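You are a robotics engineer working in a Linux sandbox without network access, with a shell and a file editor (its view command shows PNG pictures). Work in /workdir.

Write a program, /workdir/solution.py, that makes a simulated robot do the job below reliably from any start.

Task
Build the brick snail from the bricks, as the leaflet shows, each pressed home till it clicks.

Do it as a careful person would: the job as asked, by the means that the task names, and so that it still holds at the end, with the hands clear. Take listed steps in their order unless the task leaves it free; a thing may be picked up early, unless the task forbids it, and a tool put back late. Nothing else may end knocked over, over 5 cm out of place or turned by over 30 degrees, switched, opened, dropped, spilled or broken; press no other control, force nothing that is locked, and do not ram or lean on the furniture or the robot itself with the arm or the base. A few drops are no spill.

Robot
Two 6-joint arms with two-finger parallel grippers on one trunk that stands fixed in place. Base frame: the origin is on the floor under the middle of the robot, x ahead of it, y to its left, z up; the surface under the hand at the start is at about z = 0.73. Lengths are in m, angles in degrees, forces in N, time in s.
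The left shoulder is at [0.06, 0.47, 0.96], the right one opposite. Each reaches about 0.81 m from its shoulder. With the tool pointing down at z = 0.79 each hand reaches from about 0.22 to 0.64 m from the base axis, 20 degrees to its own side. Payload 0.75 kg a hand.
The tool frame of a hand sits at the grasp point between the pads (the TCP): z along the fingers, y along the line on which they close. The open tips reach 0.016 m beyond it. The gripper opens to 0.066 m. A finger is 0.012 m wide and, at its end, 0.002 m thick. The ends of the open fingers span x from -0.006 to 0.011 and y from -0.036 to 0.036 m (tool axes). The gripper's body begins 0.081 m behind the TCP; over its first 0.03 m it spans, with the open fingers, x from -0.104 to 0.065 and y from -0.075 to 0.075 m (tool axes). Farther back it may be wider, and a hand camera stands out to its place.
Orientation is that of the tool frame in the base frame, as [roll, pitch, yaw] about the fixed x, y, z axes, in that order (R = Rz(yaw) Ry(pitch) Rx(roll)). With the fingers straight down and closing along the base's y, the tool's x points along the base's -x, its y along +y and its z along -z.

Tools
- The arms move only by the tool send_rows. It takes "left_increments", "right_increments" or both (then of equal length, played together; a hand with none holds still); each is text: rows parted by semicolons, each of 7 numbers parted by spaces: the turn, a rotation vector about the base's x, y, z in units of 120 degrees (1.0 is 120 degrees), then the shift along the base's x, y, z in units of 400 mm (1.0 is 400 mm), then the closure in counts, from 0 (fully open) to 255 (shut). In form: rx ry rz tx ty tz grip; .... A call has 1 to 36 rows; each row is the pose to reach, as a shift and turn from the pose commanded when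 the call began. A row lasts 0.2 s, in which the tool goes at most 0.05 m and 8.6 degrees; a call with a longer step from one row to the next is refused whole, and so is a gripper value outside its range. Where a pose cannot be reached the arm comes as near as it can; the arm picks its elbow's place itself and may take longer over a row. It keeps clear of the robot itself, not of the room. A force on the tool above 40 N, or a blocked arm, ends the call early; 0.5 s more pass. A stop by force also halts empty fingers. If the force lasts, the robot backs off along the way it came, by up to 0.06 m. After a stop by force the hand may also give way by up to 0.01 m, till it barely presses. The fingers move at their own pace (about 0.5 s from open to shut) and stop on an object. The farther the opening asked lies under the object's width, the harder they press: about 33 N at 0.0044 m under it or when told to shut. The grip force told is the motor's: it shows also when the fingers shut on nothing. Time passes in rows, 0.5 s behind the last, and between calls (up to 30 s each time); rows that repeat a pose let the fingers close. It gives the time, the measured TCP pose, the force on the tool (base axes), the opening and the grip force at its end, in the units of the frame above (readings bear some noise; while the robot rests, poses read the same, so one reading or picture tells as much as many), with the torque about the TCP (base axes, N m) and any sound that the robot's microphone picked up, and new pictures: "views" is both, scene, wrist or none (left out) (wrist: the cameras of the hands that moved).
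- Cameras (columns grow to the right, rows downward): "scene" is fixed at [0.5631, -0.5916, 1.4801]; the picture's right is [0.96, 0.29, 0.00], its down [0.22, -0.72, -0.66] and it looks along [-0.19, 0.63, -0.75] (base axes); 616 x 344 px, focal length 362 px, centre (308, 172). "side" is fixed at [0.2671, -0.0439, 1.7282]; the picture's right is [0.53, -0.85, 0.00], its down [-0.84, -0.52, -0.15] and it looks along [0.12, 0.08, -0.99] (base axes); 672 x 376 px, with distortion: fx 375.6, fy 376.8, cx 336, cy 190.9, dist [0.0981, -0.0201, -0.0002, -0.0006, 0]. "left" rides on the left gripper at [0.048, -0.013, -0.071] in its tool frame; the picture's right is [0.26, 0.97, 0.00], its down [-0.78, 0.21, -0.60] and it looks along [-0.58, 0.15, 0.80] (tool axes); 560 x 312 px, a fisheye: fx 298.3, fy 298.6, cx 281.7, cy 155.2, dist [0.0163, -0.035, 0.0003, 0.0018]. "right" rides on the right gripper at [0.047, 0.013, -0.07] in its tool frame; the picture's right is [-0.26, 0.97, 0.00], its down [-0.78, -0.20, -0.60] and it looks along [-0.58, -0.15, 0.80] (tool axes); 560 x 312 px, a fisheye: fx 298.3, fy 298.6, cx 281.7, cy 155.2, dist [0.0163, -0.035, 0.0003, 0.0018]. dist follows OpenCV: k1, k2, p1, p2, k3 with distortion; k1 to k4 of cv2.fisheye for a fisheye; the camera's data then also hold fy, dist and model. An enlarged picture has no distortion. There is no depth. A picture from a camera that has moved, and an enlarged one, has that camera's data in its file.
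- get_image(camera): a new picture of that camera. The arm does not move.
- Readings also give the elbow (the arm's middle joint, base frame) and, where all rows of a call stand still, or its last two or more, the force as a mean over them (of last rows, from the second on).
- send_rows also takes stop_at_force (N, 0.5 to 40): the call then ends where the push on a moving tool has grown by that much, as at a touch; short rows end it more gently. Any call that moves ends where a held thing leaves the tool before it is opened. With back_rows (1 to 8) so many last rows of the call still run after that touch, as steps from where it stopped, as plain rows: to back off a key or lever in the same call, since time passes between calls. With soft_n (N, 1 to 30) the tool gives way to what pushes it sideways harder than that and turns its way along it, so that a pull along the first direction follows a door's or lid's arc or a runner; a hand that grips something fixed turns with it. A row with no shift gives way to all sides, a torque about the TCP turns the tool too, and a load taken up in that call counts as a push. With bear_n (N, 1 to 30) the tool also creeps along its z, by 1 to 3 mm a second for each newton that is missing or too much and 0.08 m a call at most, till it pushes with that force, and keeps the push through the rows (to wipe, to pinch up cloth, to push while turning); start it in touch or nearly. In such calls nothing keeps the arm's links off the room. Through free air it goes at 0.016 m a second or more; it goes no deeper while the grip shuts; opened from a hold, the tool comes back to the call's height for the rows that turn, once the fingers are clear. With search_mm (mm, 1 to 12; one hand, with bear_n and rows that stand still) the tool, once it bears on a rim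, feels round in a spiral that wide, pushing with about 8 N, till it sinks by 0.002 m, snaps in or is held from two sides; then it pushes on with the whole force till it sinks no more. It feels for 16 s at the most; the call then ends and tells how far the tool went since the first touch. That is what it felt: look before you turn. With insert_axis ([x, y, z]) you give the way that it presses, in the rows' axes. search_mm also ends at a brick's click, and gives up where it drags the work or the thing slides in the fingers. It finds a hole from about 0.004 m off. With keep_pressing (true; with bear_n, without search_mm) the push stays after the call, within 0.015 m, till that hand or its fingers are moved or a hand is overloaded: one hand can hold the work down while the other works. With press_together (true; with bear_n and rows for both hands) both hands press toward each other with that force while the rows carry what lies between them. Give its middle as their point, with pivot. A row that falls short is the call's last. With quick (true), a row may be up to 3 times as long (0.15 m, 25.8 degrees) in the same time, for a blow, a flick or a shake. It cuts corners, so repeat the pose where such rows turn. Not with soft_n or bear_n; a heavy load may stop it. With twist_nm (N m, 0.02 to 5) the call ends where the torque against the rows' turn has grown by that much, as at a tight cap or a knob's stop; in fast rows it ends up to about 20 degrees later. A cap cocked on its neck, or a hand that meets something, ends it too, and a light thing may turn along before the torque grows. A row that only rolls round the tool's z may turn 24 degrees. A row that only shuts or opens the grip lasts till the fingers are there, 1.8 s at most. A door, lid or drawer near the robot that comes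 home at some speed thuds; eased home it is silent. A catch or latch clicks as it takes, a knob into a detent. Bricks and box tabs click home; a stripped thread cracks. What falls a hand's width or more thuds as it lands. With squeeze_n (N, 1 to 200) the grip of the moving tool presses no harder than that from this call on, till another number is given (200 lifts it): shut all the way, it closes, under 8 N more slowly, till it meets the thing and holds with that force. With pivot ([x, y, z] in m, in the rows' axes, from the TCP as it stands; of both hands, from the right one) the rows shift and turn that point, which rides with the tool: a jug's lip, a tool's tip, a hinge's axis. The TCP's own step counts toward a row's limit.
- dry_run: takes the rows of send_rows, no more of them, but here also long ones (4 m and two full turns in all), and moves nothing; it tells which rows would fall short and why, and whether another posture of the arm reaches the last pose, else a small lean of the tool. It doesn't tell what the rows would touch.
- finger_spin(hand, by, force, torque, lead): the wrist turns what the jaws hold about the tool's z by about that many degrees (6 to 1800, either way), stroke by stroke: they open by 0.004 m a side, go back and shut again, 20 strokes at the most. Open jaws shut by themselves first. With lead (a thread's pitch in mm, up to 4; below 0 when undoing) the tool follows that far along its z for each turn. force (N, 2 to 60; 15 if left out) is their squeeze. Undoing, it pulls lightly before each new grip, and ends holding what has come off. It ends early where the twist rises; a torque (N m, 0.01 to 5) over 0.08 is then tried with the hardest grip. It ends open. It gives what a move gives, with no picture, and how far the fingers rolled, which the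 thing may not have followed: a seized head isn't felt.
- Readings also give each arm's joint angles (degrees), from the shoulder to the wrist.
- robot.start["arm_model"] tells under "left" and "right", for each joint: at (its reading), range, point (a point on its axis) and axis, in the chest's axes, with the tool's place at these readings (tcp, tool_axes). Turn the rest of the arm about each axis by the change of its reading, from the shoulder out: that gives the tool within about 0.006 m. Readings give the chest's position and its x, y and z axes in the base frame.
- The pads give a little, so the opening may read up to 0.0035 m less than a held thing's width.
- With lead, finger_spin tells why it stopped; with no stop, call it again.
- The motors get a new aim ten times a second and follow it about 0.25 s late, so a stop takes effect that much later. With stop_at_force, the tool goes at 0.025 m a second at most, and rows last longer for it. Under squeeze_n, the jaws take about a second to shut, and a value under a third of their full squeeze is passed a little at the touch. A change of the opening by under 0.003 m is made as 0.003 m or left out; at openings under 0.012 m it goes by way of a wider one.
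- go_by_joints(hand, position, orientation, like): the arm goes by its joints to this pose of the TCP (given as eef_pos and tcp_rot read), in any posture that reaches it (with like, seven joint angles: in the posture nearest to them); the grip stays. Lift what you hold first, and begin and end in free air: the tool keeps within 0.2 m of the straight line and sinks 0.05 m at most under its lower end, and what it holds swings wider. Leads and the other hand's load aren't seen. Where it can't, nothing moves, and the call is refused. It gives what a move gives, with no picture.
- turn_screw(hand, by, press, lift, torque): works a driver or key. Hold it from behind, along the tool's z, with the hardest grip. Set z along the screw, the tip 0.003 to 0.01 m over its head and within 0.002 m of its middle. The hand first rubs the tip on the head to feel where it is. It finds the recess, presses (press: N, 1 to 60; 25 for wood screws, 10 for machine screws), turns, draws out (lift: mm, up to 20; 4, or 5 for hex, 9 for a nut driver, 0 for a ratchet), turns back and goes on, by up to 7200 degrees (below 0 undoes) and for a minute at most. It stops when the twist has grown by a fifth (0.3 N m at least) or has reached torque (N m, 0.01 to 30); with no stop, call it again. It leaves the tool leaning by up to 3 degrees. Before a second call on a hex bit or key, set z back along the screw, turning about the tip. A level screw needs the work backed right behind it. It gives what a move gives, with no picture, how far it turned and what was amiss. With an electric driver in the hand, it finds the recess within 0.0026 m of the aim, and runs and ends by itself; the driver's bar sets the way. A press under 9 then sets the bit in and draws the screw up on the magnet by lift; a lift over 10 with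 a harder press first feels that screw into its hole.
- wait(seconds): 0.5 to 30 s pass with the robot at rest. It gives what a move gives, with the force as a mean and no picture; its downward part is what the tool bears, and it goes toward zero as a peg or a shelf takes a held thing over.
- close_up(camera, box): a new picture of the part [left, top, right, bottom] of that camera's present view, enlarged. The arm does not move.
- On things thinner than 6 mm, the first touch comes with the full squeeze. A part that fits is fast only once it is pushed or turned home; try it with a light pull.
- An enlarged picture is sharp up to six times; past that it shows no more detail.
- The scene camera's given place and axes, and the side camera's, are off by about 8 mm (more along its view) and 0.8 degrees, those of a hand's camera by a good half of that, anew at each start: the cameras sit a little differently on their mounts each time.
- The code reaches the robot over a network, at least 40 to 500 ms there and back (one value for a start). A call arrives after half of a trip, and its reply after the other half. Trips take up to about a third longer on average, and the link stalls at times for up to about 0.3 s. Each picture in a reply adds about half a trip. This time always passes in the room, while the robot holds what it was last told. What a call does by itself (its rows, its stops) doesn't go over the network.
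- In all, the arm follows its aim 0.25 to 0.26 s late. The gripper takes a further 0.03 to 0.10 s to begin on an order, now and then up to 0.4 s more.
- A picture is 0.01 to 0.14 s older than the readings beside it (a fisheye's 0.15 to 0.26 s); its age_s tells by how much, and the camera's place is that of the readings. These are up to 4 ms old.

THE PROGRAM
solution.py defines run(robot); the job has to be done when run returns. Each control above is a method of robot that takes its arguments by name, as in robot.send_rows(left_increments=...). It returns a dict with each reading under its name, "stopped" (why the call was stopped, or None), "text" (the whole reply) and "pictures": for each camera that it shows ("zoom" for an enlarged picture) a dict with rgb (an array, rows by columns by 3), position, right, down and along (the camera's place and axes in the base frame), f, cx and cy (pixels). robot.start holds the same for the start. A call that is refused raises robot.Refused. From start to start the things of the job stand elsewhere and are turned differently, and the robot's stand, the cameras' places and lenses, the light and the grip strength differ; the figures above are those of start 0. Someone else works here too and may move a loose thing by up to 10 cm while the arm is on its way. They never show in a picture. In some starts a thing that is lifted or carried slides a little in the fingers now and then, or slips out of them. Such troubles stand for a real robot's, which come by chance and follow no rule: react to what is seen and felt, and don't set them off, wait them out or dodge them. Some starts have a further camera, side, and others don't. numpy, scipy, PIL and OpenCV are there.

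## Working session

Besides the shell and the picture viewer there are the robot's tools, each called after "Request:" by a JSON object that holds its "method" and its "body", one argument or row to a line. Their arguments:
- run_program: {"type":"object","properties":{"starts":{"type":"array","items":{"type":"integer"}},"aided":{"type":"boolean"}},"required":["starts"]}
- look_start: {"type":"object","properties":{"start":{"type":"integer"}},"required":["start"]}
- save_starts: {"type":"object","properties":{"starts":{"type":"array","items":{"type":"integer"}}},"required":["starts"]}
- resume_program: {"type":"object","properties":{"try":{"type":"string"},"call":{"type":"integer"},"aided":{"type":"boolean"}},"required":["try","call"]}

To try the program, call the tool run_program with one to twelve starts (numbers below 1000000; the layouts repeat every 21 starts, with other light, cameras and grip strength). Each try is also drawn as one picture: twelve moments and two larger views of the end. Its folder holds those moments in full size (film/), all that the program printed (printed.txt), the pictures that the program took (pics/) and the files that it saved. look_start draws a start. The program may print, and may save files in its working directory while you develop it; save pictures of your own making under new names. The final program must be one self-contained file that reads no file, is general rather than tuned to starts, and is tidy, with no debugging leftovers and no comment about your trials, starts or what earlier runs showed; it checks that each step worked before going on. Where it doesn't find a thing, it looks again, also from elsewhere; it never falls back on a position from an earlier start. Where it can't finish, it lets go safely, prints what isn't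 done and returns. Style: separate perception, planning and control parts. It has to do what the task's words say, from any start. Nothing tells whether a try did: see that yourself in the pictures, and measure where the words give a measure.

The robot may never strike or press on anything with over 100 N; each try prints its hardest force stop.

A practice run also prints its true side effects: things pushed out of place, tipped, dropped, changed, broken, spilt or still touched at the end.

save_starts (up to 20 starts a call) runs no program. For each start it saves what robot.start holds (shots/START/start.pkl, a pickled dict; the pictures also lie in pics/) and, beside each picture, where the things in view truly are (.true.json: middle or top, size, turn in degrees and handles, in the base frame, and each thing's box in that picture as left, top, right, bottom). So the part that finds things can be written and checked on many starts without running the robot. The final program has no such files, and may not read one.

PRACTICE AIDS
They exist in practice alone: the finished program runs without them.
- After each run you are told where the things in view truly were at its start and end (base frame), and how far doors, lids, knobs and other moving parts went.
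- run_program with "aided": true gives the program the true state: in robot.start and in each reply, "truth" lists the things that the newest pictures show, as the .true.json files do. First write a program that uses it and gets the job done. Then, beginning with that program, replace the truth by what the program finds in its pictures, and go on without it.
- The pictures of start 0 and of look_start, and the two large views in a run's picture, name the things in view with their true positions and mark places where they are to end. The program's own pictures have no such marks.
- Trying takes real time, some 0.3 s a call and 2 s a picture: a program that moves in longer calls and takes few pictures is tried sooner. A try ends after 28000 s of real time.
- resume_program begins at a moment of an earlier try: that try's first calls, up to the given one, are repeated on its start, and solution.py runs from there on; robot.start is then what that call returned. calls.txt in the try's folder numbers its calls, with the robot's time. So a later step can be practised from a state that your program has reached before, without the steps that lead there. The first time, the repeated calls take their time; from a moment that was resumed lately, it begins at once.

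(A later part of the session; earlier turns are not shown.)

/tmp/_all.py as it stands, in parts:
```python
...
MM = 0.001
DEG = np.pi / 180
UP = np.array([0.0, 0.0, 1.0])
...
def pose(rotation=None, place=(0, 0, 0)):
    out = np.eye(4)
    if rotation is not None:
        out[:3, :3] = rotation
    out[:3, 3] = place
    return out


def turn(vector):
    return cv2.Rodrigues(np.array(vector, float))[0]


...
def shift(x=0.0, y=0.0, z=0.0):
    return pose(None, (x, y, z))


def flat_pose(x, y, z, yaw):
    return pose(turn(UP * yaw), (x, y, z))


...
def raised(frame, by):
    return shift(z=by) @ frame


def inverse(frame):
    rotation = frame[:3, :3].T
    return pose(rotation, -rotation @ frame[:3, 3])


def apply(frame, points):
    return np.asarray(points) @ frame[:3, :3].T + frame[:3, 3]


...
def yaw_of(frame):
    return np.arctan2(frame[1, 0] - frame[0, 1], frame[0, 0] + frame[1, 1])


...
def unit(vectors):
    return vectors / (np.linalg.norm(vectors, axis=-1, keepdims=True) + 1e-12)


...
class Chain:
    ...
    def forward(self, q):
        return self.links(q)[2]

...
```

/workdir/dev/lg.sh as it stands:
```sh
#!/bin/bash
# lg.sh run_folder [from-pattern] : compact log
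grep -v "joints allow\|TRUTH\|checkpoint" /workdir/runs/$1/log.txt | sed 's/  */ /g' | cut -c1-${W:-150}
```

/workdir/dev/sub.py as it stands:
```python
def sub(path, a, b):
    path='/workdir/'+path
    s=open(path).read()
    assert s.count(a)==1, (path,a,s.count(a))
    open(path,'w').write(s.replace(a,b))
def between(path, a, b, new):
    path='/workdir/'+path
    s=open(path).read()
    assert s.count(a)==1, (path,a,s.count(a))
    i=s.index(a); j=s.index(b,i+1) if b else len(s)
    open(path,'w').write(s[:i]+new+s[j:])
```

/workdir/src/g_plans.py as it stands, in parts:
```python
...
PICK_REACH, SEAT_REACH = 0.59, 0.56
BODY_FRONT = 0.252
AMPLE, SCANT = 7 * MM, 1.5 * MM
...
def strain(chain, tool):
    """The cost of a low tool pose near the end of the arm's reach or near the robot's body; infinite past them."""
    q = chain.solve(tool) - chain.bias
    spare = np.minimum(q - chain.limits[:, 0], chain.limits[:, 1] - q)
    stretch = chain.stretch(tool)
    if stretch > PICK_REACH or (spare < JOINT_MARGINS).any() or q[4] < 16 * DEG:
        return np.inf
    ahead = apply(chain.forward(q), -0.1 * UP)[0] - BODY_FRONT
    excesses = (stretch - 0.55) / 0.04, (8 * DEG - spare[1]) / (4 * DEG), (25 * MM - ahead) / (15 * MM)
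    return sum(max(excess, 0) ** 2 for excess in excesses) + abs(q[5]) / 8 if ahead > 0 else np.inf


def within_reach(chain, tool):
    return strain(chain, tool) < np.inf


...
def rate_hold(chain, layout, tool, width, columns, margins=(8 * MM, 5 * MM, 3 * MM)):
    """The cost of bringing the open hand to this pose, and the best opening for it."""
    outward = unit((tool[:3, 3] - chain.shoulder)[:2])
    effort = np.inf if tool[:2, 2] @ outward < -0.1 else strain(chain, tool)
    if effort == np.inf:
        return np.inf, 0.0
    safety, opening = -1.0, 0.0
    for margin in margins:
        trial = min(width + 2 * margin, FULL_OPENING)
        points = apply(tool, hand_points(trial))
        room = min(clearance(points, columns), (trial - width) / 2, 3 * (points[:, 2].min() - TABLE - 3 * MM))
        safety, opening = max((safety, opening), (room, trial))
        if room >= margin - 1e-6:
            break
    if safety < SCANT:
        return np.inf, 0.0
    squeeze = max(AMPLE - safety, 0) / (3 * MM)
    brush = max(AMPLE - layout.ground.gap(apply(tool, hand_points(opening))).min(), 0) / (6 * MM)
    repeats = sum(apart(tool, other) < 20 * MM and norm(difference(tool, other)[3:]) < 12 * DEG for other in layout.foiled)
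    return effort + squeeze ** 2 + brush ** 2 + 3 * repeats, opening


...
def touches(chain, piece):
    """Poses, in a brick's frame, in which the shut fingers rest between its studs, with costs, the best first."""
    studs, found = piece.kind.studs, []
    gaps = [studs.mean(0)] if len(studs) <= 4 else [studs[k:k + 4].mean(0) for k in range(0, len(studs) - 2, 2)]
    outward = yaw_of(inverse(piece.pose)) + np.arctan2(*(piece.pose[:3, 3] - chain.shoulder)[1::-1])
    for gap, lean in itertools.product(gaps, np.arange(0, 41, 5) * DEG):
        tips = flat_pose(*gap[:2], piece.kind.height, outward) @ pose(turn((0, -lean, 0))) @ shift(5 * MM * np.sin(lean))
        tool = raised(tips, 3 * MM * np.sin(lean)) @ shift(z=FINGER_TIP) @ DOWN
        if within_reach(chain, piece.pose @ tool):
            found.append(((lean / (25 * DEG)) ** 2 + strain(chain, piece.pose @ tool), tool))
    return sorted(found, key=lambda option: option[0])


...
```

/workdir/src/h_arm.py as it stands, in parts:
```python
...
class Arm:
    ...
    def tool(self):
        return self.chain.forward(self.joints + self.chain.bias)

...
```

View /tmp/fail_53.png

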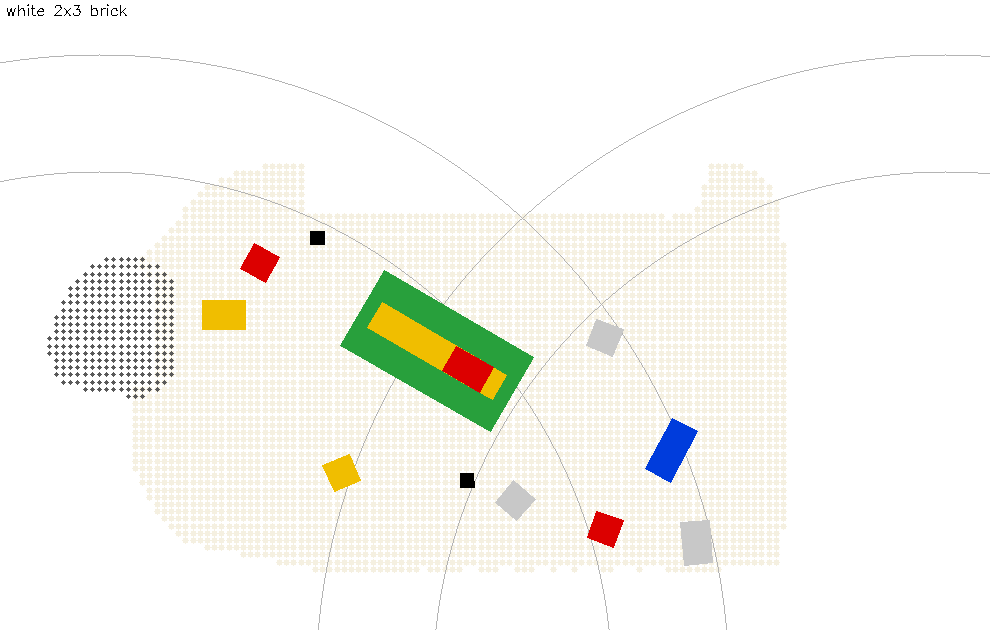

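```bash
cd /workdir && python3 - <<'EOF'
import sys;sys.path.insert(0,'dev')
from sub import *
A,H,J,G='src/h_arm.py','src/i_hand.py','src/k_job.py','src/g_plans.py'
sub(G,'''    ahead = apply(chain.forward(q), -0.1 * UP)[0] - BODY_FRONT
    excesses = (stretch - 0.55) / 0.04, (8 * DEG - spare[1]) / (4 * DEG), (25 * MM - ahead) / (15 * MM)
''','''    told = chain.forward(q)
    ahead = apply(told, -0.1 * UP)[0] - BODY_FRONT + 16 * MM * told[0, 0] ** 2
    excesses = (stretch - 0.55) / 0.04, (8 * DEG - spare[1]) / (4 * DEG), (20 * MM - ahead) / (12 * MM)
''')
sub(G,'''BODY_FRONT = 0.252''','''BODY_FRONT = 0.255''')
sub(G,'''    outward = unit((tool[:3, 3] - chain.shoulder)[:2])
    effort = np.inf if tool[:2, 2] @ outward < -0.1 else strain(chain, tool)
''','''    effort = strain(chain, tool) + max(unit((chain.shoulder - tool[:3, 3])[:2]) @ tool[:2, 2], 0)
''')
between(G,'''    outward = yaw_of(inverse(piece.pose)) +''','''        tool = raised(tips, 3''','''    outward = np.arctan2(*(piece.pose[:3, 3] - chain.shoulder)[1::-1])
    for gap, way, lean in itertools.product(gaps, (outward, np.pi), np.arange(0, 41, 5) * DEG):
        tips = flat_pose(*gap[:2], piece.kind.height, way - yaw_of(piece.pose)) @ pose(turn((0, -lean, 0)))
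        tips = tips @ shift(5 * MM * np.sin(lean))
''')
sub(G,'''        if within_reach(chain, piece.pose @ tool):
            found.append(((lean / (25 * DEG)) ** 2 + strain(chain, piece.pose @ tool), tool))
    return sorted(found, key=lambda option: option[0])
''','''        for hold in (tool, tool @ flat_pose(0, 0, 0, np.pi)):
            found.append(((lean / (25 * DEG)) ** 2 + strain(chain, piece.pose @ hold), hold))
    return sorted((option for option in found if option[0] < np.inf), key=lambda option: option[0])
''')
EOF
(timeout 550 python3 dev/simplan.py 0 1 2 45 46 47 48 7 50 9 > /tmp/s1.txt 2>&1 &) ; timeout 550 python3 dev/simplan.py 52 53 54 13 56 57 16 17 42 43 > /tmp/s2.txt 2>&1; sleep 45; cat /tmp/s1.txt /tmp/s2.txt | cut -c1-260; dev/mk.sh
```

```text
0 0 R [-75. -45.  15.] R0.1@0 plate274 . L0.5@14 . . L0.2@10 . . L0.4@14 . DRAGR[-69. -58.]@25 . . L0.0@0 . . L0.2@0 . L2.4@35 . L0.9@19 . L0.2@10 . 13s
1 1 R [ -30. -150.    0.] R0.2@0 R0.4@4 plate224 . DRAGR[-66.  24.]@40 R3.9@40 . R2.8@30 . L0.1@4 . . L0.1@4 . . . . R0.4@14 . L2.8@25 . . L0.3@10 . L0.1@4 . 16s
2 2 R [-30. -30.   0.] R0.1@0 plate522 . L1.2@25 . . . . L0.1@0 . . . . L2.6@25 . L0.1@4 . (1.7) L0.3@10 . R0.5@10 . 12s
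45 3 L [-75.  45.   0.] L0.1@0 plate281 . (1.8) R0.1@0 . . R0.2@0 . L0.4@10 . R0.1@0 . . . R0.0@0 . R0.1@0 . . . . 19s
46 4 L [15. 30.  0.] plate567 . R2.1@34 . R0.2@4 . . R0.0@0 . . R2.1@34 . L1.4@25 . . R0.0@0 . L0.5@10 . L1.2@25 . R0.0@0 . R0.0@0 . 24s
47 5 R [-15. -30.  30.] L0.0@0 plate456 (3.1) L0.5@14 . . L0.4@14 . . L0.0@0 . . . . L0.7@19 . L0.1@0 . L0.0@0 . L0.2@10 . L0.0@0 . 18s
48 6 R [-15. -15.   0.] plate550 . L0.5@14 . . L0.3@10 . . L0.1@0 . R1.1@10 . . . L0.2@4 . L0.1@4 . L0.2@0 . . L0.0@0 . 12s
7 7 L [-60.  45.  15.] L0.2@0 plate308 . WAY L0.1@0 R1.1@25 . L0.8@19 . . R2.1@30 . L0.6@14 . R1.6@29 . . . R1.2@25 . (2.0) . . L1.5@25 . 23s
50 8 R [0. 0. 0.] . . (1.7) L0.2@0 . . R0.9@14 . . . . R1.5@25 . L2.9@10 . L1.7@30 . . L0.6@14 . 10s
9 9 L [-90.  75.   0.] L0.0@0 plate252 . R0.4@10 . . R0.0@0 . R0.1@0 . . R0.0@0 . . R0.1@0 . R0.1@0 . L0.4@10 . (3.1) . . 12s
52 10 R [0. 0. 0.] . R3.6@40 . . L0.1@0 . . R1.9@30 . . . (2.5) L0.1@0 . L0.2@0 . L0.1@0 . L0.2@0 . L0.0@0 . 13s
53 11 L [-45.  30.   0.] plate304 . R1.1@25 . R0.2@4 . . R1.3@25 . . R1.1@25 . . . R0.1@0 . R0.6@14 . . . . 8s
54 12 L [0. 0. 0.] . R0.1@0 . R0.2@0 . . R0.8@19 . . R0.3@0 . R0.1@0 . . L1.2@19 . R0.2@0 . . . . 12s
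13 13 R [0. 0. 0.] . . . L2.3@35 . . L0.1@4 . . . . . L0.0@0 . L0.2@10 . L0.2@10 . L0.0@0 . 12s
56 14 L [0. 0. 0.] . R0.1@4 . R0.1@4 . . R0.1@4 . . R0.1@4 . . L0.9@19 . R0.0@0 . DRAGR[-16. -89.]@25 R0.5@14 . R0.5@14 . L0.5@10 . L2.5@35 . 20s
57 15 L [-60.  45. -45.] plate280 . . R0.2@0 . . R0.4@14 . . L0.9@19 . L0.7@19 . . R0.2@10 . R0.1@0 . . . . 9s
16 16 R [-105. -105.  -15.] R0.2@0 plate160 . L2.1@30 . . L0.3@0 . . L0.0@0 . . . . R0.9@19 . (1.7) . L0.3@10 . L0.1@4 . 12s
17 17 R [-30. -30.   0.] plate465 . L0.2@10 . L1.4@25 . L0.2@10 . . L0.2@10 . . . . L0.1@4 . L0.2@0 . (2.5) L0.0@4 . L0.2@10 . 15s
42 0 R [-60. -60.  15.] R0.1@0 plate270 R3.0@10 . L0.5@14 . . L0.2@10 . . L0.4@14 . DRAGR[-45. -78.]@30 R1.5@14 . . L0.1@0 . . L0.0@0 . L2.5@35 . L1.0@19 . L0.2@10 . 15s
43 1 R [ -30. -135.    0.] R0.2@0 R0.4@4 plate230 . DRAGR[-66.  24.]@40 R3.4@35 . R2.5@30 . L0.2@4 . . L0.1@4 . . . . R0.4@14 . L3.0@25 . . L0.4@14 . L0.0@4 . 13s
built
```

Request:
{"method": "run_program", "body": {
  "starts": [0,1,3,4,6,10,11,19]
}}

```text
start 0: the program ran to its end; ended at 2919 s after 557 calls; force stops 0; side effects: none; picture: runs/030_start0/film.png
truly, at the start (base frame, m): green base plate middle [0.526, -0.086, 0.735], turned -90.0 degrees; yellow two-by-two sloped brick middle [0.374, -0.221, 0.742], turned 52.0 degrees; yellow two-by-four brick middle [0.514, 0.12, 0.742], turned 5.0 degrees; yellow two-by-four brick middle [0.453, -0.264, 0.742], turned 176.0 degrees; red two-by-three brick middle [0.534, 0.247, 0.742], turned 137.0 degrees; white two-by-three brick middle [0.438, -0.324, 0.742], turned -167.0 degrees; yellow two-by-two brick middle [0.401, 0.247, 0.742], turned -29.0 degrees; white two-by-two brick middle [0.35, -0.019, 0.742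], turned 149.0 degrees; blue two-by-four brick middle [0.63, -0.118, 0.742], turned 132.0 degrees; red two-by-two sloped brick middle [0.42, 0.108, 0.742], turned -55.0 degrees; white two-by-two brick middle [0.401, -0.11, 0.742], turned -165.0 degrees; red two-by-two sloped brick middle [0.444, 0.343, 0.742], turned 46.0 degrees; yellow two-by-three brick middle [0.704, 0.254, 0.742], turned 5.0 degrees; black round brick middle [0.606, 0.13, 0.742], turned 20.0 degrees; black round brick middle [0.478, 0.046, 0.742], turned 173.0 degrees; sticker middle [0.481, 0.425, 0.805], turned -90.0 degrees
truly, at the end (base frame, m): green base plate middle [0.5, -0.242, 0.735], turned -142.0 degrees; yellow two-by-two sloped brick middle [0.374, -0.221, 0.742], turned 52.0 degrees; yellow two-by-four brick middle [0.461, -0.272, 0.771], turned -142.0 degrees; yellow two-by-four brick middle [0.463, -0.271, 0.748], turned -142.0 degrees; red two-by-three brick middle [0.534, 0.247, 0.742], turned 137.0 degrees; white two-by-three brick middle [0.428, -0.162, 0.742], turned -139.0 degrees; yellow two-by-two brick middle [0.401, 0.247, 0.742], turned -29.0 degrees; white two-by-two brick middle [0.35, -0.019, 0.742], turned 149.0 degrees; blue two-by-four brick middle [0.63, -0.118, 0.742], turned 132.0 degrees; red two-by-two sloped brick middle [0.42, 0.108, 0.742], turned -55.0 degrees; white two-by-two brick middle [0.346, -0.146, 0.742], turned -140.0 degrees; red two-by-two sloped brick middle [0.444, 0.343, 0.742], turned 46.0 degrees; yellow two-by-three brick middle [0.704, 0.254, 0.742], turned 5.0 degrees; black round brick middle [0.606, 0.13, 0.742], turned 20.0 degrees; black round brick middle [0.478, 0.046, 0.742], turned 173.0 degrees; sticker middle [0.481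, 0.425, 0.805], turned -90.0 degrees
truly, parts that move: gift box front wall turns from 90 (shut) to 0 (open) degrees: 0 at the start, 0 to 0 on the way, 0 at the end
Setback with the yellow 2x4 brick: the plate is not where it was seen.
Setback with the yellow 2x4 brick: the green plate is not where it was seen.
Setback with the yellow 2x4 brick: no loose yellow 2x4 brick is to be seen.
Setback with the yellow 2x4 brick: no loose yellow 2x4 brick is to be seen.
Setback with the yellow 2x4 brick: no loose yellow 2x4 brick is to be seen.
Setback with the yellow 2x4 brick: no loose yellow 2x4 brick is to be seen.
Setback with the yellow 2x4 brick: no loose yellow 2x4 brick is to be seen.
Setback with the yellow 2x4 brick: no loose yellow 2x4 brick is to be seen.
Stopped: the yellow 2x4 brick could not be set.
Not done: the yellow 2x4 brick of layer 1 is not set.
Not done: the yellow 2x2 slope of layer 1 is not set.
Not done: the red 2x3 brick of layer 2 is not set.
Not done: the white 2x3 brick of layer 2 is not set.
Not done: the yellow 2x2 brick of layer 2 is not set.
Not done: the blue 2x4 brick of layer 3 is not set.
Not done: the white 2x2 brick of layer 3 is not set.
Not done: the red 2x2 slope of layer 4 is not set.
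Not done: the white 2x2 brick of layer 4 is not set.
Not done: the red 2x2 slope of layer 4 is not set.
Not done: the yellow 2x3 brick of layer 3 is not set.
Not done: the black round of layer 4 is not set.
Not done: the black round of layer 4 is not set.
Not sure: the yellow 2x4 brick is set, but was not both heard and seen to go home.

start 1: the program ran to its end; ended at 1519 s after 767 calls; force stops 3, the hardest at 42 N; side effects: none; picture: runs/030_start1/film.png
truly, at the start (base frame, m): green base plate middle [0.568, -0.123, 0.735], turned 92.0 degrees; yellow two-by-two sloped brick middle [0.662, -0.291, 0.742], turned 77.0 degrees; yellow two-by-four brick middle [0.668, -0.082, 0.742], turned -105.0 degrees; yellow two-by-four brick middle [0.43, -0.187, 0.742], turned 171.0 degrees; red two-by-three brick middle [0.489, 0.082, 0.742], turned -102.0 degrees; white two-by-three brick middle [0.362, -0.398, 0.742], turned -130.0 degrees; yellow two-by-two brick middle [0.405, 0.152, 0.742], turned -26.0 degrees; white two-by-two brick middle [0.466, -0.08, 0.742], turned 76.0 degrees; blue two-by-four brick middle [0.504, -0.38, 0.742], turned -96.0 degrees; red two-by-two sloped brick middle [0.593, -0.261, 0.742], turned 100.0 degrees; white two-by-two brick middle [0.66, -0.364, 0.742], turned 121.0 degrees; red two-by-two sloped brick middle [0.676, 0.225, 0.742], turned -43.0 degrees; yellow two-by-three brick middle [0.394, -0.093, 0.742], turned 119.0 degrees; black round brick middle [0.526, 0.19, 0.742], turned 80.0 degrees; black round brick middle [0.466, 0.019, 0.742], turned -179.0 degrees
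truly, at the end (base frame, m): green base plate middle [0.514, -0.288, 0.735], turned 93.0 degrees; yellow two-by-two sloped brick middle [0.511, -0.224, 0.748], turned 92.0 degrees; yellow two-by-four brick middle [0.514, -0.272, 0.748], turned -87.0 degrees; yellow two-by-four brick middle [0.516, -0.336, 0.748], turned -87.0 degrees; red two-by-three brick middle [0.512, -0.248, 0.767], turned -87.0 degrees; white two-by-three brick middle [0.515, -0.296, 0.767], turned -87.0 degrees; yellow two-by-two brick middle [0.517, -0.352, 0.767], turned 3.0 degrees; white two-by-two brick middle [0.512, -0.24, 0.786], turned 92.0 degrees; blue two-by-four brick middle [0.514, -0.288, 0.787], turned -87.0 degrees; red two-by-two sloped brick middle [0.512, -0.24, 0.806], turned 92.0 degrees; white two-by-two brick middle [0.514, -0.272, 0.806], turned -178.0 degrees; red two-by-two sloped brick middle [0.613, 0.229, 0.742], turned -40.0 degrees; yellow two-by-three brick middle [0.394, -0.093, 0.742], turned 119.0 degrees; black round brick middle [0.526, 0.19, 0.742], turned 80.0 degrees; black round brick middle [0.466, 0.019, 0.742], turned -179.0 degrees; gift box right front ear middle [0.377, 0.52, 0.731], turned to -0.0 degrees (shut 90.0, open 0.0)
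truly, parts that move: gift box right front ear turns from 90 (shut) to 0 (open) degrees: -0 at the start, -0 to -0 on the way, -0 at the end; gift box front wall turns from 90 (shut) to 0 (open) degrees: 0 at the start, 0 to 0 on the way, 0 at the end
Setback with the red 2x2 slope: the fingers do not get down to the red 2x2 slope.
Setback with the red 2x2 slope: the left arm was stopped: stopped in row 5 (left hand): the force on the tool passed its limit at 42 N (the readings are from after the stop); the commanded pose is now the measured one.
Setback with the red 2x2 slope: the red 2x2 slope is not where it was seen.
Setback with the red 2x2 slope: the fingers do not get down to the red 2x2 slope.
Setback with the red 2x2 slope: the left arm was stopped: stopped in row 6 (left hand): the force on the tool passed its limit at 40 N (the readings are from after the stop); the commanded pose is now the measured one.
Setback with the red 2x2 slope: the left arm was stopped: stopped in row 5 (left hand): the force on the tool passed its limit at 40 N (the readings are from after the stop); the commanded pose is now the measured one.
Stopped: the red 2x2 slope could not be set.
Not done: the red 2x2 slope of layer 4 is not set.
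Not done: the yellow 2x3 brick of layer 3 is not set.
Not done: the black round of layer 4 is not set.
Not done: the black round of layer 4 is not set.

start 3: the program ran to its end; ended at 1067 s after 584 calls; force stops 0; side effects: none; picture: runs/030_start3/film.png
truly, at the start (base frame, m): green base plate middle [0.522, 0.095, 0.735], turned -103.0 degrees; yellow two-by-two sloped brick middle [0.446, -0.209, 0.742], turned 150.0 degrees; yellow two-by-four brick middle [0.305, 0.237, 0.742], turned -2.0 degrees; yellow two-by-four brick middle [0.288, -0.066, 0.742], turned -57.0 degrees; red two-by-three brick middle [0.312, 0.176, 0.742], turned -71.0 degrees; white two-by-three brick middle [0.261, -0.212, 0.742], turned 31.0 degrees; yellow two-by-two brick middle [0.612, 0.256, 0.742], turned -157.0 degrees; white two-by-two brick middle [0.443, 0.289, 0.742], turned 110.0 degrees; blue two-by-four brick middle [0.364, -0.168, 0.742], turned -161.0 degrees; red two-by-two sloped brick middle [0.507, -0.285, 0.742], turned 68.0 degrees; white two-by-two brick middle [0.404, -0.066, 0.742], turned -26.0 degrees; red two-by-two sloped brick middle [0.309, 0.293, 0.742], turned -166.0 degrees; yellow two-by-three brick middle [0.4, 0.073, 0.742], turned -169.0 degrees; black round brick middle [0.361, 0.01, 0.742], turned -18.0 degrees; black round brick middle [0.26, 0.317, 0.742], turned 56.0 degrees; sticker middle [0.431, 0.475, 0.805], turned -90.0 degrees
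truly, at the end (base frame, m): green base plate middle [0.485, 0.206, 0.735], turned -101.0 degrees; yellow two-by-two sloped brick middle [0.473, 0.143, 0.748], turned -101.0 degrees; yellow two-by-four brick middle [0.494, 0.253, 0.748], turned -101.0 degrees; yellow two-by-four brick middle [0.482, 0.19, 0.748], turned -101.0 degrees; red two-by-three brick middle [0.477, 0.166, 0.767], turned -101.0 degrees; white two-by-three brick middle [0.487, 0.214, 0.767], turned 79.0 degrees; yellow two-by-two brick middle [0.498, 0.269, 0.767], turned 79.0 degrees; white two-by-two brick middle [0.476, 0.159, 0.786], turned -11.0 degrees; blue two-by-four brick middle [0.485, 0.206, 0.787], turned -101.0 degrees; red two-by-two sloped brick middle [0.488, 0.221, 0.806], turned 79.0 degrees; white two-by-two brick middle [0.482, 0.19, 0.806], turned -101.0 degrees; red two-by-two sloped brick middle [0.476, 0.159, 0.806], turned -101.0 degrees; yellow two-by-three brick middle [0.499, 0.276, 0.787], turned 79.0 degrees; black round brick middle [0.495, 0.294, 0.806], turned 16.0 degrees; black round brick middle [0.51, 0.291, 0.806], turned 74.0 degrees; sticker middle [0.431, 0.475, 0.805], turned -90.0 degrees
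truly, parts that move: gift box right front ear turns from 90 (shut) to 0 (open) degrees: -0 at the start, -0 to -0 on the way, -0 at the end
The snail is built; every brick clicked and was seen in its place.

start 4: the program ran to its end; ended at 2568 s after 819 calls; force stops 0; side effects: none; picture: runs/030_start4/film.png
truly, at the start (base frame, m): green base plate middle [0.376, 0.054, 0.735], turned -174.0 degrees; yellow two-by-two sloped brick middle [0.56, -0.191, 0.742], turned 169.0 degrees; yellow two-by-four brick middle [0.285, 0.218, 0.742], turned -114.0 degrees; yellow two-by-four brick middle [0.467, -0.167, 0.742], turned -63.0 degrees; red two-by-three brick middle [0.436, 0.179, 0.742], turned 162.0 degrees; white two-by-three brick middle [0.469, -0.379, 0.742], turned -157.0 degrees; yellow two-by-two brick middle [0.401, 0.256, 0.742], turned -135.0 degrees; white two-by-two brick middle [0.475, -0.057, 0.742], turned 38.0 degrees; blue two-by-four brick middle [0.528, -0.289, 0.742], turned 101.0 degrees; red two-by-two sloped brick middle [0.299, -0.051, 0.742], turned 9.0 degrees; white two-by-two brick middle [0.429, -0.317, 0.742], turned -57.0 degrees; red two-by-two sloped brick middle [0.59, 0.178, 0.742], turned -174.0 degrees; yellow two-by-three brick middle [0.537, 0.017, 0.742], turned 61.0 degrees; black round brick middle [0.357, -0.068, 0.742], turned -45.0 degrees; black round brick middle [0.389, -0.128, 0.742], turned 82.0 degrees; sticker middle [0.431, 0.375, 0.805], turned -90.0 degrees
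truly, at the end (base frame, m): green base plate middle [0.441, -0.012, 0.735], turned -180.0 degrees; yellow two-by-two sloped brick middle [0.505, -0.012, 0.748], turned 0.0 degrees; yellow two-by-four brick middle [0.393, -0.012, 0.748], turned 0.0 degrees; yellow two-by-four brick middle [0.457, -0.012, 0.748], turned 0.0 degrees; red two-by-three brick middle [0.481, -0.012, 0.767], turned -180.0 degrees; white two-by-three brick middle [0.433, -0.012, 0.767], turned 0.0 degrees; yellow two-by-two brick middle [0.377, -0.012, 0.767], turned -180.0 degrees; white two-by-two brick middle [0.489, -0.012, 0.787], turned 90.0 degrees; blue two-by-four brick middle [0.441, -0.012, 0.787], turned -180.0 degrees; red two-by-two sloped brick middle [0.485, -0.011, 0.81], turned -10.0 degrees; white two-by-two brick middle [0.429, -0.317, 0.742], turned -57.0 degrees; red two-by-two sloped brick middle [0.498, 0.17, 0.742], turned 141.0 degrees; yellow two-by-three brick middle [0.555, 0.011, 0.742], turned 91.0 degrees; black round brick middle [0.357, -0.068, 0.742], turned -45.0 degrees; black round brick middle [0.389, -0.128, 0.742], turned 82.0 degrees; sticker middle [0.431, 0.375, 0.805], turned -90.0 degrees
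truly, parts that move: gift box front wall turns from 90 (shut) to 0 (open) degrees: 0 at the start, 0 to 0 on the way, 0 at the end
Setback with the red 2x2 slope: the red 2x2 slope has not stayed on its place.
Setback with the red 2x2 slope: the red 2x2 slope does not find its studs.
Setback with the red 2x2 slope: the yellow 2x3 brick is not where it was seen.
Setback with the red 2x2 slope: the yellow 2x3 brick is not where it was seen.
Setback with the red 2x2 slope: the yellow 2x3 brick is not where it was seen.
Setback with the red 2x2 slope: the yellow 2x3 brick is not where it was seen.
Stopped: the red 2x2 slope could not be set.
Not done: the red 2x2 slope of layer 4 is not set.
Not done: the white 2x2 brick of layer 4 is not set.
Not done: the red 2x2 slope of layer 4 is not set.
Not done: the yellow 2x3 brick of layer 3 is not set.
Not done: the black round of layer 4 is not set.
Not done: the black round of layer 4 is not set.

start 6: the program ran to its end; ended at 1429 s after 742 calls; force stops 0; side effects: none; picture: runs/030_start6/film.png
truly, at the start (base frame, m): green base plate middle [0.381, -0.056, 0.735], turned 100.0 degrees; yellow two-by-two sloped brick middle [0.495, -0.076, 0.742], turned 85.0 degrees; yellow two-by-four brick middle [0.544, 0.161, 0.742], turned -85.0 degrees; yellow two-by-four brick middle [0.509, -0.185, 0.742], turned 110.0 degrees; red two-by-three brick middle [0.252, 0.104, 0.742], turned 93.0 degrees; white two-by-three brick middle [0.32, -0.261, 0.742], turned 125.0 degrees; yellow two-by-two brick middle [0.286, 0.27, 0.742], turned 24.0 degrees; white two-by-two brick middle [0.368, 0.102, 0.742], turned 63.0 degrees; blue two-by-four brick middle [0.228, -0.233, 0.742], turned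 34.0 degrees; red two-by-two sloped brick middle [0.39, -0.213, 0.742], turned 95.0 degrees; white two-by-two brick middle [0.251, -0.311, 0.742], turned 26.0 degrees; red two-by-two sloped brick middle [0.374, 0.164, 0.742], turned -60.0 degrees; yellow two-by-three brick middle [0.407, 0.3, 0.742], turned -5.0 degrees; black round brick middle [0.259, 0.368, 0.742], turned 141.0 degrees; black round brick middle [0.253, -0.03, 0.742], turned 122.0 degrees; sticker middle [0.381, 0.425, 0.805], turned -90.0 degrees
truly, at the end (base frame, m): green base plate middle [0.336, -0.086, 0.735], turned 99.0 degrees; yellow two-by-two sloped brick middle [0.326, -0.023, 0.748], turned 99.0 degrees; yellow two-by-four brick middle [0.333, -0.071, 0.748], turned 99.0 degrees; yellow two-by-four brick middle [0.343, -0.134, 0.748], turned 99.0 degrees; red two-by-three brick middle [0.329, -0.047, 0.767], turned -81.0 degrees; white two-by-three brick middle [0.337, -0.094, 0.767], turned 99.0 degrees; yellow two-by-two brick middle [0.346, -0.15, 0.767], turned 99.0 degrees; white two-by-two brick middle [0.333, -0.071, 0.806], turned 99.0 degrees; blue two-by-four brick middle [0.336, -0.087, 0.786], turned 99.0 degrees; red two-by-two sloped brick middle [0.328, -0.039, 0.806], turned 99.0 degrees; white two-by-two brick middle [0.328, -0.039, 0.786], turned 99.0 degrees; red two-by-two sloped brick middle [0.338, -0.102, 0.806], turned -81.0 degrees; yellow two-by-three brick middle [0.347, -0.158, 0.786], turned 99.0 degrees; black round brick middle [0.358, -0.172, 0.806], turned 63.0 degrees; black round brick middle [0.342, -0.175, 0.806], turned 33.0 degrees; sticker middle [0.381, 0.425, 0.805], turned -90.0 degrees
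truly, parts that move: gift box front wall turns from 90 (shut) to 0 (open) degrees: 0 at the start, 0 to 0 on the way, 0 at the end
Setback with the black round: the black round is not where it was seen.
The snail is built; every brick clicked and was seen in its place.

start 10: the program ran to its end; ended at 1079 s after 557 calls; force stops 0; side effects: none; picture: runs/030_start10/film.png
truly, at the start (base frame, m): green base plate middle [0.36, -0.075, 0.735], turned -84.0 degrees; yellow two-by-two sloped brick middle [0.473, -0.109, 0.742], turned -15.0 degrees; yellow two-by-four brick middle [0.514, 0.079, 0.742], turned -151.0 degrees; yellow two-by-four brick middle [0.284, -0.292, 0.742], turned -48.0 degrees; red two-by-three brick middle [0.326, 0.122, 0.742], turned -169.0 degrees; white two-by-three brick middle [0.543, -0.245, 0.742], turned 129.0 degrees; yellow two-by-two brick middle [0.544, -0.029, 0.742], turned -89.0 degrees; white two-by-two brick middle [0.405, 0.321, 0.742], turned 128.0 degrees; blue two-by-four brick middle [0.401, -0.23, 0.742], turned 78.0 degrees; red two-by-two sloped brick middle [0.538, -0.118, 0.742], turned -174.0 degrees; white two-by-two brick middle [0.464, -0.277, 0.742], turned -147.0 degrees; red two-by-two sloped brick middle [0.513, 0.169, 0.742], turned -111.0 degrees; yellow two-by-three brick middle [0.339, 0.222, 0.742], turned -69.0 degrees; black round brick middle [0.396, 0.235, 0.742], turned -158.0 degrees; black round brick middle [0.49, 0.295, 0.742], turned -104.0 degrees; sticker middle [0.431, 0.425, 0.805], turned -90.0 degrees
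truly, at the end (base frame, m): green base plate middle [0.352, -0.084, 0.735], turned -85.0 degrees; yellow two-by-two sloped brick middle [0.346, -0.02, 0.748], turned 95.0 degrees; yellow two-by-four brick middle [0.351, -0.068, 0.748], turned -85.0 degrees; yellow two-by-four brick middle [0.356, -0.132, 0.748], turned 95.0 degrees; red two-by-three brick middle [0.348, -0.044, 0.767], turned -85.0 degrees; white two-by-three brick middle [0.353, -0.092, 0.767], turned -85.0 degrees; yellow two-by-two brick middle [0.358, -0.148, 0.767], turned 5.0 degrees; white two-by-two brick middle [0.35, -0.068, 0.806], turned 5.0 degrees; blue two-by-four brick middle [0.352, -0.084, 0.786], turned 95.0 degrees; red two-by-two sloped brick middle [0.348, -0.036, 0.806], turned 95.0 degrees; white two-by-two brick middle [0.348, -0.036, 0.787], turned -85.0 degrees; red two-by-two sloped brick middle [0.353, -0.1, 0.806], turned -85.0 degrees; yellow two-by-three brick middle [0.358, -0.156, 0.786], turned -85.0 degrees; black round brick middle [0.352, -0.172, 0.806], turned 85.0 degrees; black round brick middle [0.368, -0.171, 0.806], turned -98.0 degrees; sticker middle [0.431, 0.425, 0.805], turned -90.0 degrees
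truly, parts that move: gift box right front ear turns from 90 (shut) to 0 (open) degrees: -0 at the start, -0 to -0 on the way, -0 at the end
Setback with the yellow 2x3 brick: the left arm was stopped: it cannot reach that far.
The snail is built; every brick clicked and was seen in its place.

start 11: the program ran to its end; ended at 1100 s after 579 calls; force stops 0; side effects: none; picture: runs/030_start11/film.png
truly, at the start (base frame, m): green base plate middle [0.468, 0.063, 0.735], turned -120.0 degrees; yellow two-by-two sloped brick middle [0.541, -0.195, 0.742], turned -89.0 degrees; yellow two-by-four brick middle [0.296, 0.114, 0.742], turned -172.0 degrees; yellow two-by-four brick middle [0.433, -0.186, 0.742], turned -48.0 degrees; red two-by-three brick middle [0.314, 0.332, 0.742], turned 26.0 degrees; white two-by-three brick middle [0.21, -0.196, 0.742], turned -175.0 degrees; yellow two-by-two brick middle [0.289, 0.199, 0.742], turned 23.0 degrees; white two-by-two brick middle [0.257, 0.006, 0.742], turned -131.0 degrees; blue two-by-four brick middle [0.313, -0.168, 0.742], turned 151.0 degrees; red two-by-two sloped brick middle [0.225, -0.094, 0.742], turned -20.0 degrees; white two-by-two brick middle [0.438, -0.093, 0.742], turned 159.0 degrees; red two-by-two sloped brick middle [0.522, 0.289, 0.742], turned -29.0 degrees; yellow two-by-three brick middle [0.464, 0.33, 0.742], turned 90.0 degrees; black round brick middle [0.28, 0.06, 0.742], turned 116.0 degrees; black round brick middle [0.55, 0.226, 0.742], turned 55.0 degrees; sticker middle [0.381, 0.475, 0.805], turned -90.0 degrees
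truly, at the end (base frame, m): green base plate middle [0.41, 0.094, 0.735], turned -118.0 degrees; yellow two-by-two sloped brick middle [0.38, 0.038, 0.748], turned -118.0 degrees; yellow two-by-four brick middle [0.432, 0.137, 0.748], turned 62.0 degrees; yellow two-by-four brick middle [0.402, 0.08, 0.748], turned 62.0 degrees; red two-by-three brick middle [0.391, 0.059, 0.767], turned -118.0 degrees; white two-by-three brick middle [0.413, 0.102, 0.767], turned -118.0 degrees; yellow two-by-two brick middle [0.439, 0.151, 0.767], turned -28.0 degrees; white two-by-two brick middle [0.387, 0.052, 0.787], turned 152.0 degrees; blue two-by-four brick middle [0.409, 0.094, 0.786], turned -118.0 degrees; red two-by-two sloped brick middle [0.417, 0.109, 0.806], turned 62.0 degrees; white two-by-two brick middle [0.402, 0.08, 0.806], turned 62.0 degrees; red two-by-two sloped brick middle [0.387, 0.052, 0.806], turned -118.0 degrees; yellow two-by-three brick middle [0.443, 0.158, 0.786], turned 62.0 degrees; black round brick middle [0.458, 0.169, 0.806], turned 147.0 degrees; black round brick middle [0.443, 0.176, 0.806], turned 60.0 degrees; sticker middle [0.381, 0.475, 0.805], turned -90.0 degrees
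truly, parts that move: gift box right front ear turns from 90 (shut) to 0 (open) degrees: -0 at the start, -0 to -0 on the way, -0 at the end
Setback with the white 2x3 brick: the white 2x3 brick is not where it was seen.
Setback with the blue 2x4 brick: the right arm was stopped: it cannot reach that far.
The snail is built; every brick clicked and was seen in its place.

start 19: the program ran to its end; ended at 1077 s after 584 calls; force stops 0; side effects: none; picture: runs/030_start19/film.png
truly, at the start (base frame, m): green base plate middle [0.453, -0.129, 0.735], turned 177.0 degrees; yellow two-by-two sloped brick middle [0.478, -0.247, 0.742], turned -83.0 degrees; yellow two-by-four brick middle [0.396, 0.109, 0.742], turned -21.0 degrees; yellow two-by-four brick middle [0.502, 0.016, 0.742], turned 111.0 degrees; red two-by-three brick middle [0.24, -0.101, 0.742], turned -118.0 degrees; white two-by-three brick middle [0.32, -0.38, 0.742], turned -172.0 degrees; yellow two-by-two brick middle [0.313, -0.018, 0.742], turned -68.0 degrees; white two-by-two brick middle [0.477, 0.206, 0.742], turned -155.0 degrees; blue two-by-four brick middle [0.372, -0.276, 0.742], turned -5.0 degrees; red two-by-two sloped brick middle [0.261, -0.193, 0.742], turned -170.0 degrees; white two-by-two brick middle [0.241, -0.284, 0.742], turned 62.0 degrees; red two-by-two sloped brick middle [0.239, 0.088, 0.742], turned 63.0 degrees; yellow two-by-three brick middle [0.314, 0.069, 0.742], turned -158.0 degrees; black round brick middle [0.212, 0.218, 0.742], turned -129.0 degrees; black round brick middle [0.268, 0.232, 0.742], turned -178.0 degrees; brick snail leaflet middle [0.67, -0.061, 0.863], turned -92.0 degrees
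truly, at the end (base frame, m): green base plate middle [0.419, -0.165, 0.735], turned 176.0 degrees; yellow two-by-two sloped brick middle [0.483, -0.169, 0.748], turned -3.0 degrees; yellow two-by-four brick middle [0.435, -0.166, 0.748], turned 176.0 degrees; yellow two-by-four brick middle [0.371, -0.162, 0.748], turned -4.0 degrees; red two-by-three brick middle [0.459, -0.168, 0.767], turned 176.0 degrees; white two-by-three brick middle [0.411, -0.165, 0.767], turned 176.0 degrees; yellow two-by-two brick middle [0.355, -0.161, 0.767], turned -94.0 degrees; white two-by-two brick middle [0.435, -0.166, 0.806], turned 176.0 degrees; blue two-by-four brick middle [0.419, -0.165, 0.787], turned -4.0 degrees; red two-by-two sloped brick middle [0.467, -0.168, 0.806], turned -3.0 degrees; white two-by-two brick middle [0.467, -0.168, 0.787], turned -3.0 degrees; red two-by-two sloped brick middle [0.403, -0.164, 0.806], turned 176.0 degrees; yellow two-by-three brick middle [0.347, -0.161, 0.786], turned 177.0 degrees; black round brick middle [0.331, -0.152, 0.806], turned -68.0 degrees; black round brick middle [0.33, -0.168, 0.806], turned 167.0 degrees; sticker middle [0.381, 0.375, 0.805], turned -90.0 degrees
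truly, parts that move: gift box front wall turns from 90 (shut) to 0 (open) degrees: 0 at the start, 0 to 0 on the way, 0 at the end
Setback with the yellow 2x4 brick: the yellow 2x4 brick is not where it was seen.
The snail is built; every brick clicked and was seen in its place.
```

```bash
cd /workdir && wc -l src/*.py && W=190 dev/lg.sh 030_start0 | grep -n "=====\|SETBACK\|SET \|RELAY\|DRAG\|PICK\|STOP\|HANGS\|TOP\|MEND\|TEXT\|SITE\|BEYOND\| to \[" | head -80
```

```text
   108 src/a_geometry.py
   147 src/b_shapes.py
   238 src/c_tracking.py
   116 src/d_hand_eye.py
   270 src/e_finding.py
    73 src/f_kinematics.py
   360 src/g_plans.py
   263 src/h_arm.py
   314 src/i_hand.py
   216 src/k_job.py
  2105 total
14:===== yellow 2x4 brick
15:SITE [ 0.06 -0.47 0.96] [ -75.0 -45.0 0.0 | 0.0 0.0 15.0]
23:RELAY white 2x2 brick [ 0.398 -0.11 ] right 0.07 0.0476 lean [0. 0.]
39: to [ 0.348 -0.146]
44:SITE [ 0.06 -0.47 0.96] [ -60.0 -60.0 0.0 | 0.0 0.0 15.0]
60:RELAY yellow 2x4 brick [ 0.457 -0.265] right 3.51 0.04360000000000001 lean [ 0.086 -0.174]
72: to [ 0.54 -0.29]
77:PICK yellow 2x4 brick [ 0.541 -0.288] 0.20 0.0476
110:SETBACK the plate is not where it was seen
112: to [ 0.54 -0.29]
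220:===== yellow 2x4 brick
221:SITE [ 0.06 -0.47 0.96] [ -90.0 15.0 0.0 | 0.0 0.0 0.0]
223:RELAY white 2x3 brick [ 0.433 -0.325] right 0.01 0.0476 lean [0. 0.]
235: to [ 0.428 -0.162]
240:SITE [ 0.06 -0.47 0.96] [ -90.0 15.0 0.0 | 0.0 0.0 0.0]
241:DRAG yellow 2x2 brick [ 0.519 -0.293] [-0.047 -0.017 0. ] lean [0. 0.]
350:SITE [ 0.06 -0.47 0.96] [ -90.0 30.0 0.0 | 0.0 0.0 15.0]
375:RELAY yellow 2x4 brick [0.512 0.12 ] left 1.15 0.0476 lean [0.423 0. ]
387: to [ 0.412 -0.066]
393:PICK yellow 2x4 brick [ 0.414 -0.068] 0.20 0.0476
415: SET yellow 2x4 brick attempts 1 heard: click
423:SETBACK the green plate is not where it was seen
516:===== yellow 2x4 brick
517:SETBACK no loose yellow 2x4 brick is to be seen
607:===== yellow 2x4 brick
608:SETBACK no loose yellow 2x4 brick is to be seen
698:===== yellow 2x4 brick
699:SETBACK no loose yellow 2x4 brick is to be seen
787:===== yellow 2x4 brick
788:SETBACK no loose yellow 2x4 brick is to be seen
884:===== yellow 2x4 brick
885:SETBACK no loose yellow 2x4 brick is to be seen
973:===== yellow 2x4 brick
974:SETBACK no loose yellow 2x4 brick is to be seen
```

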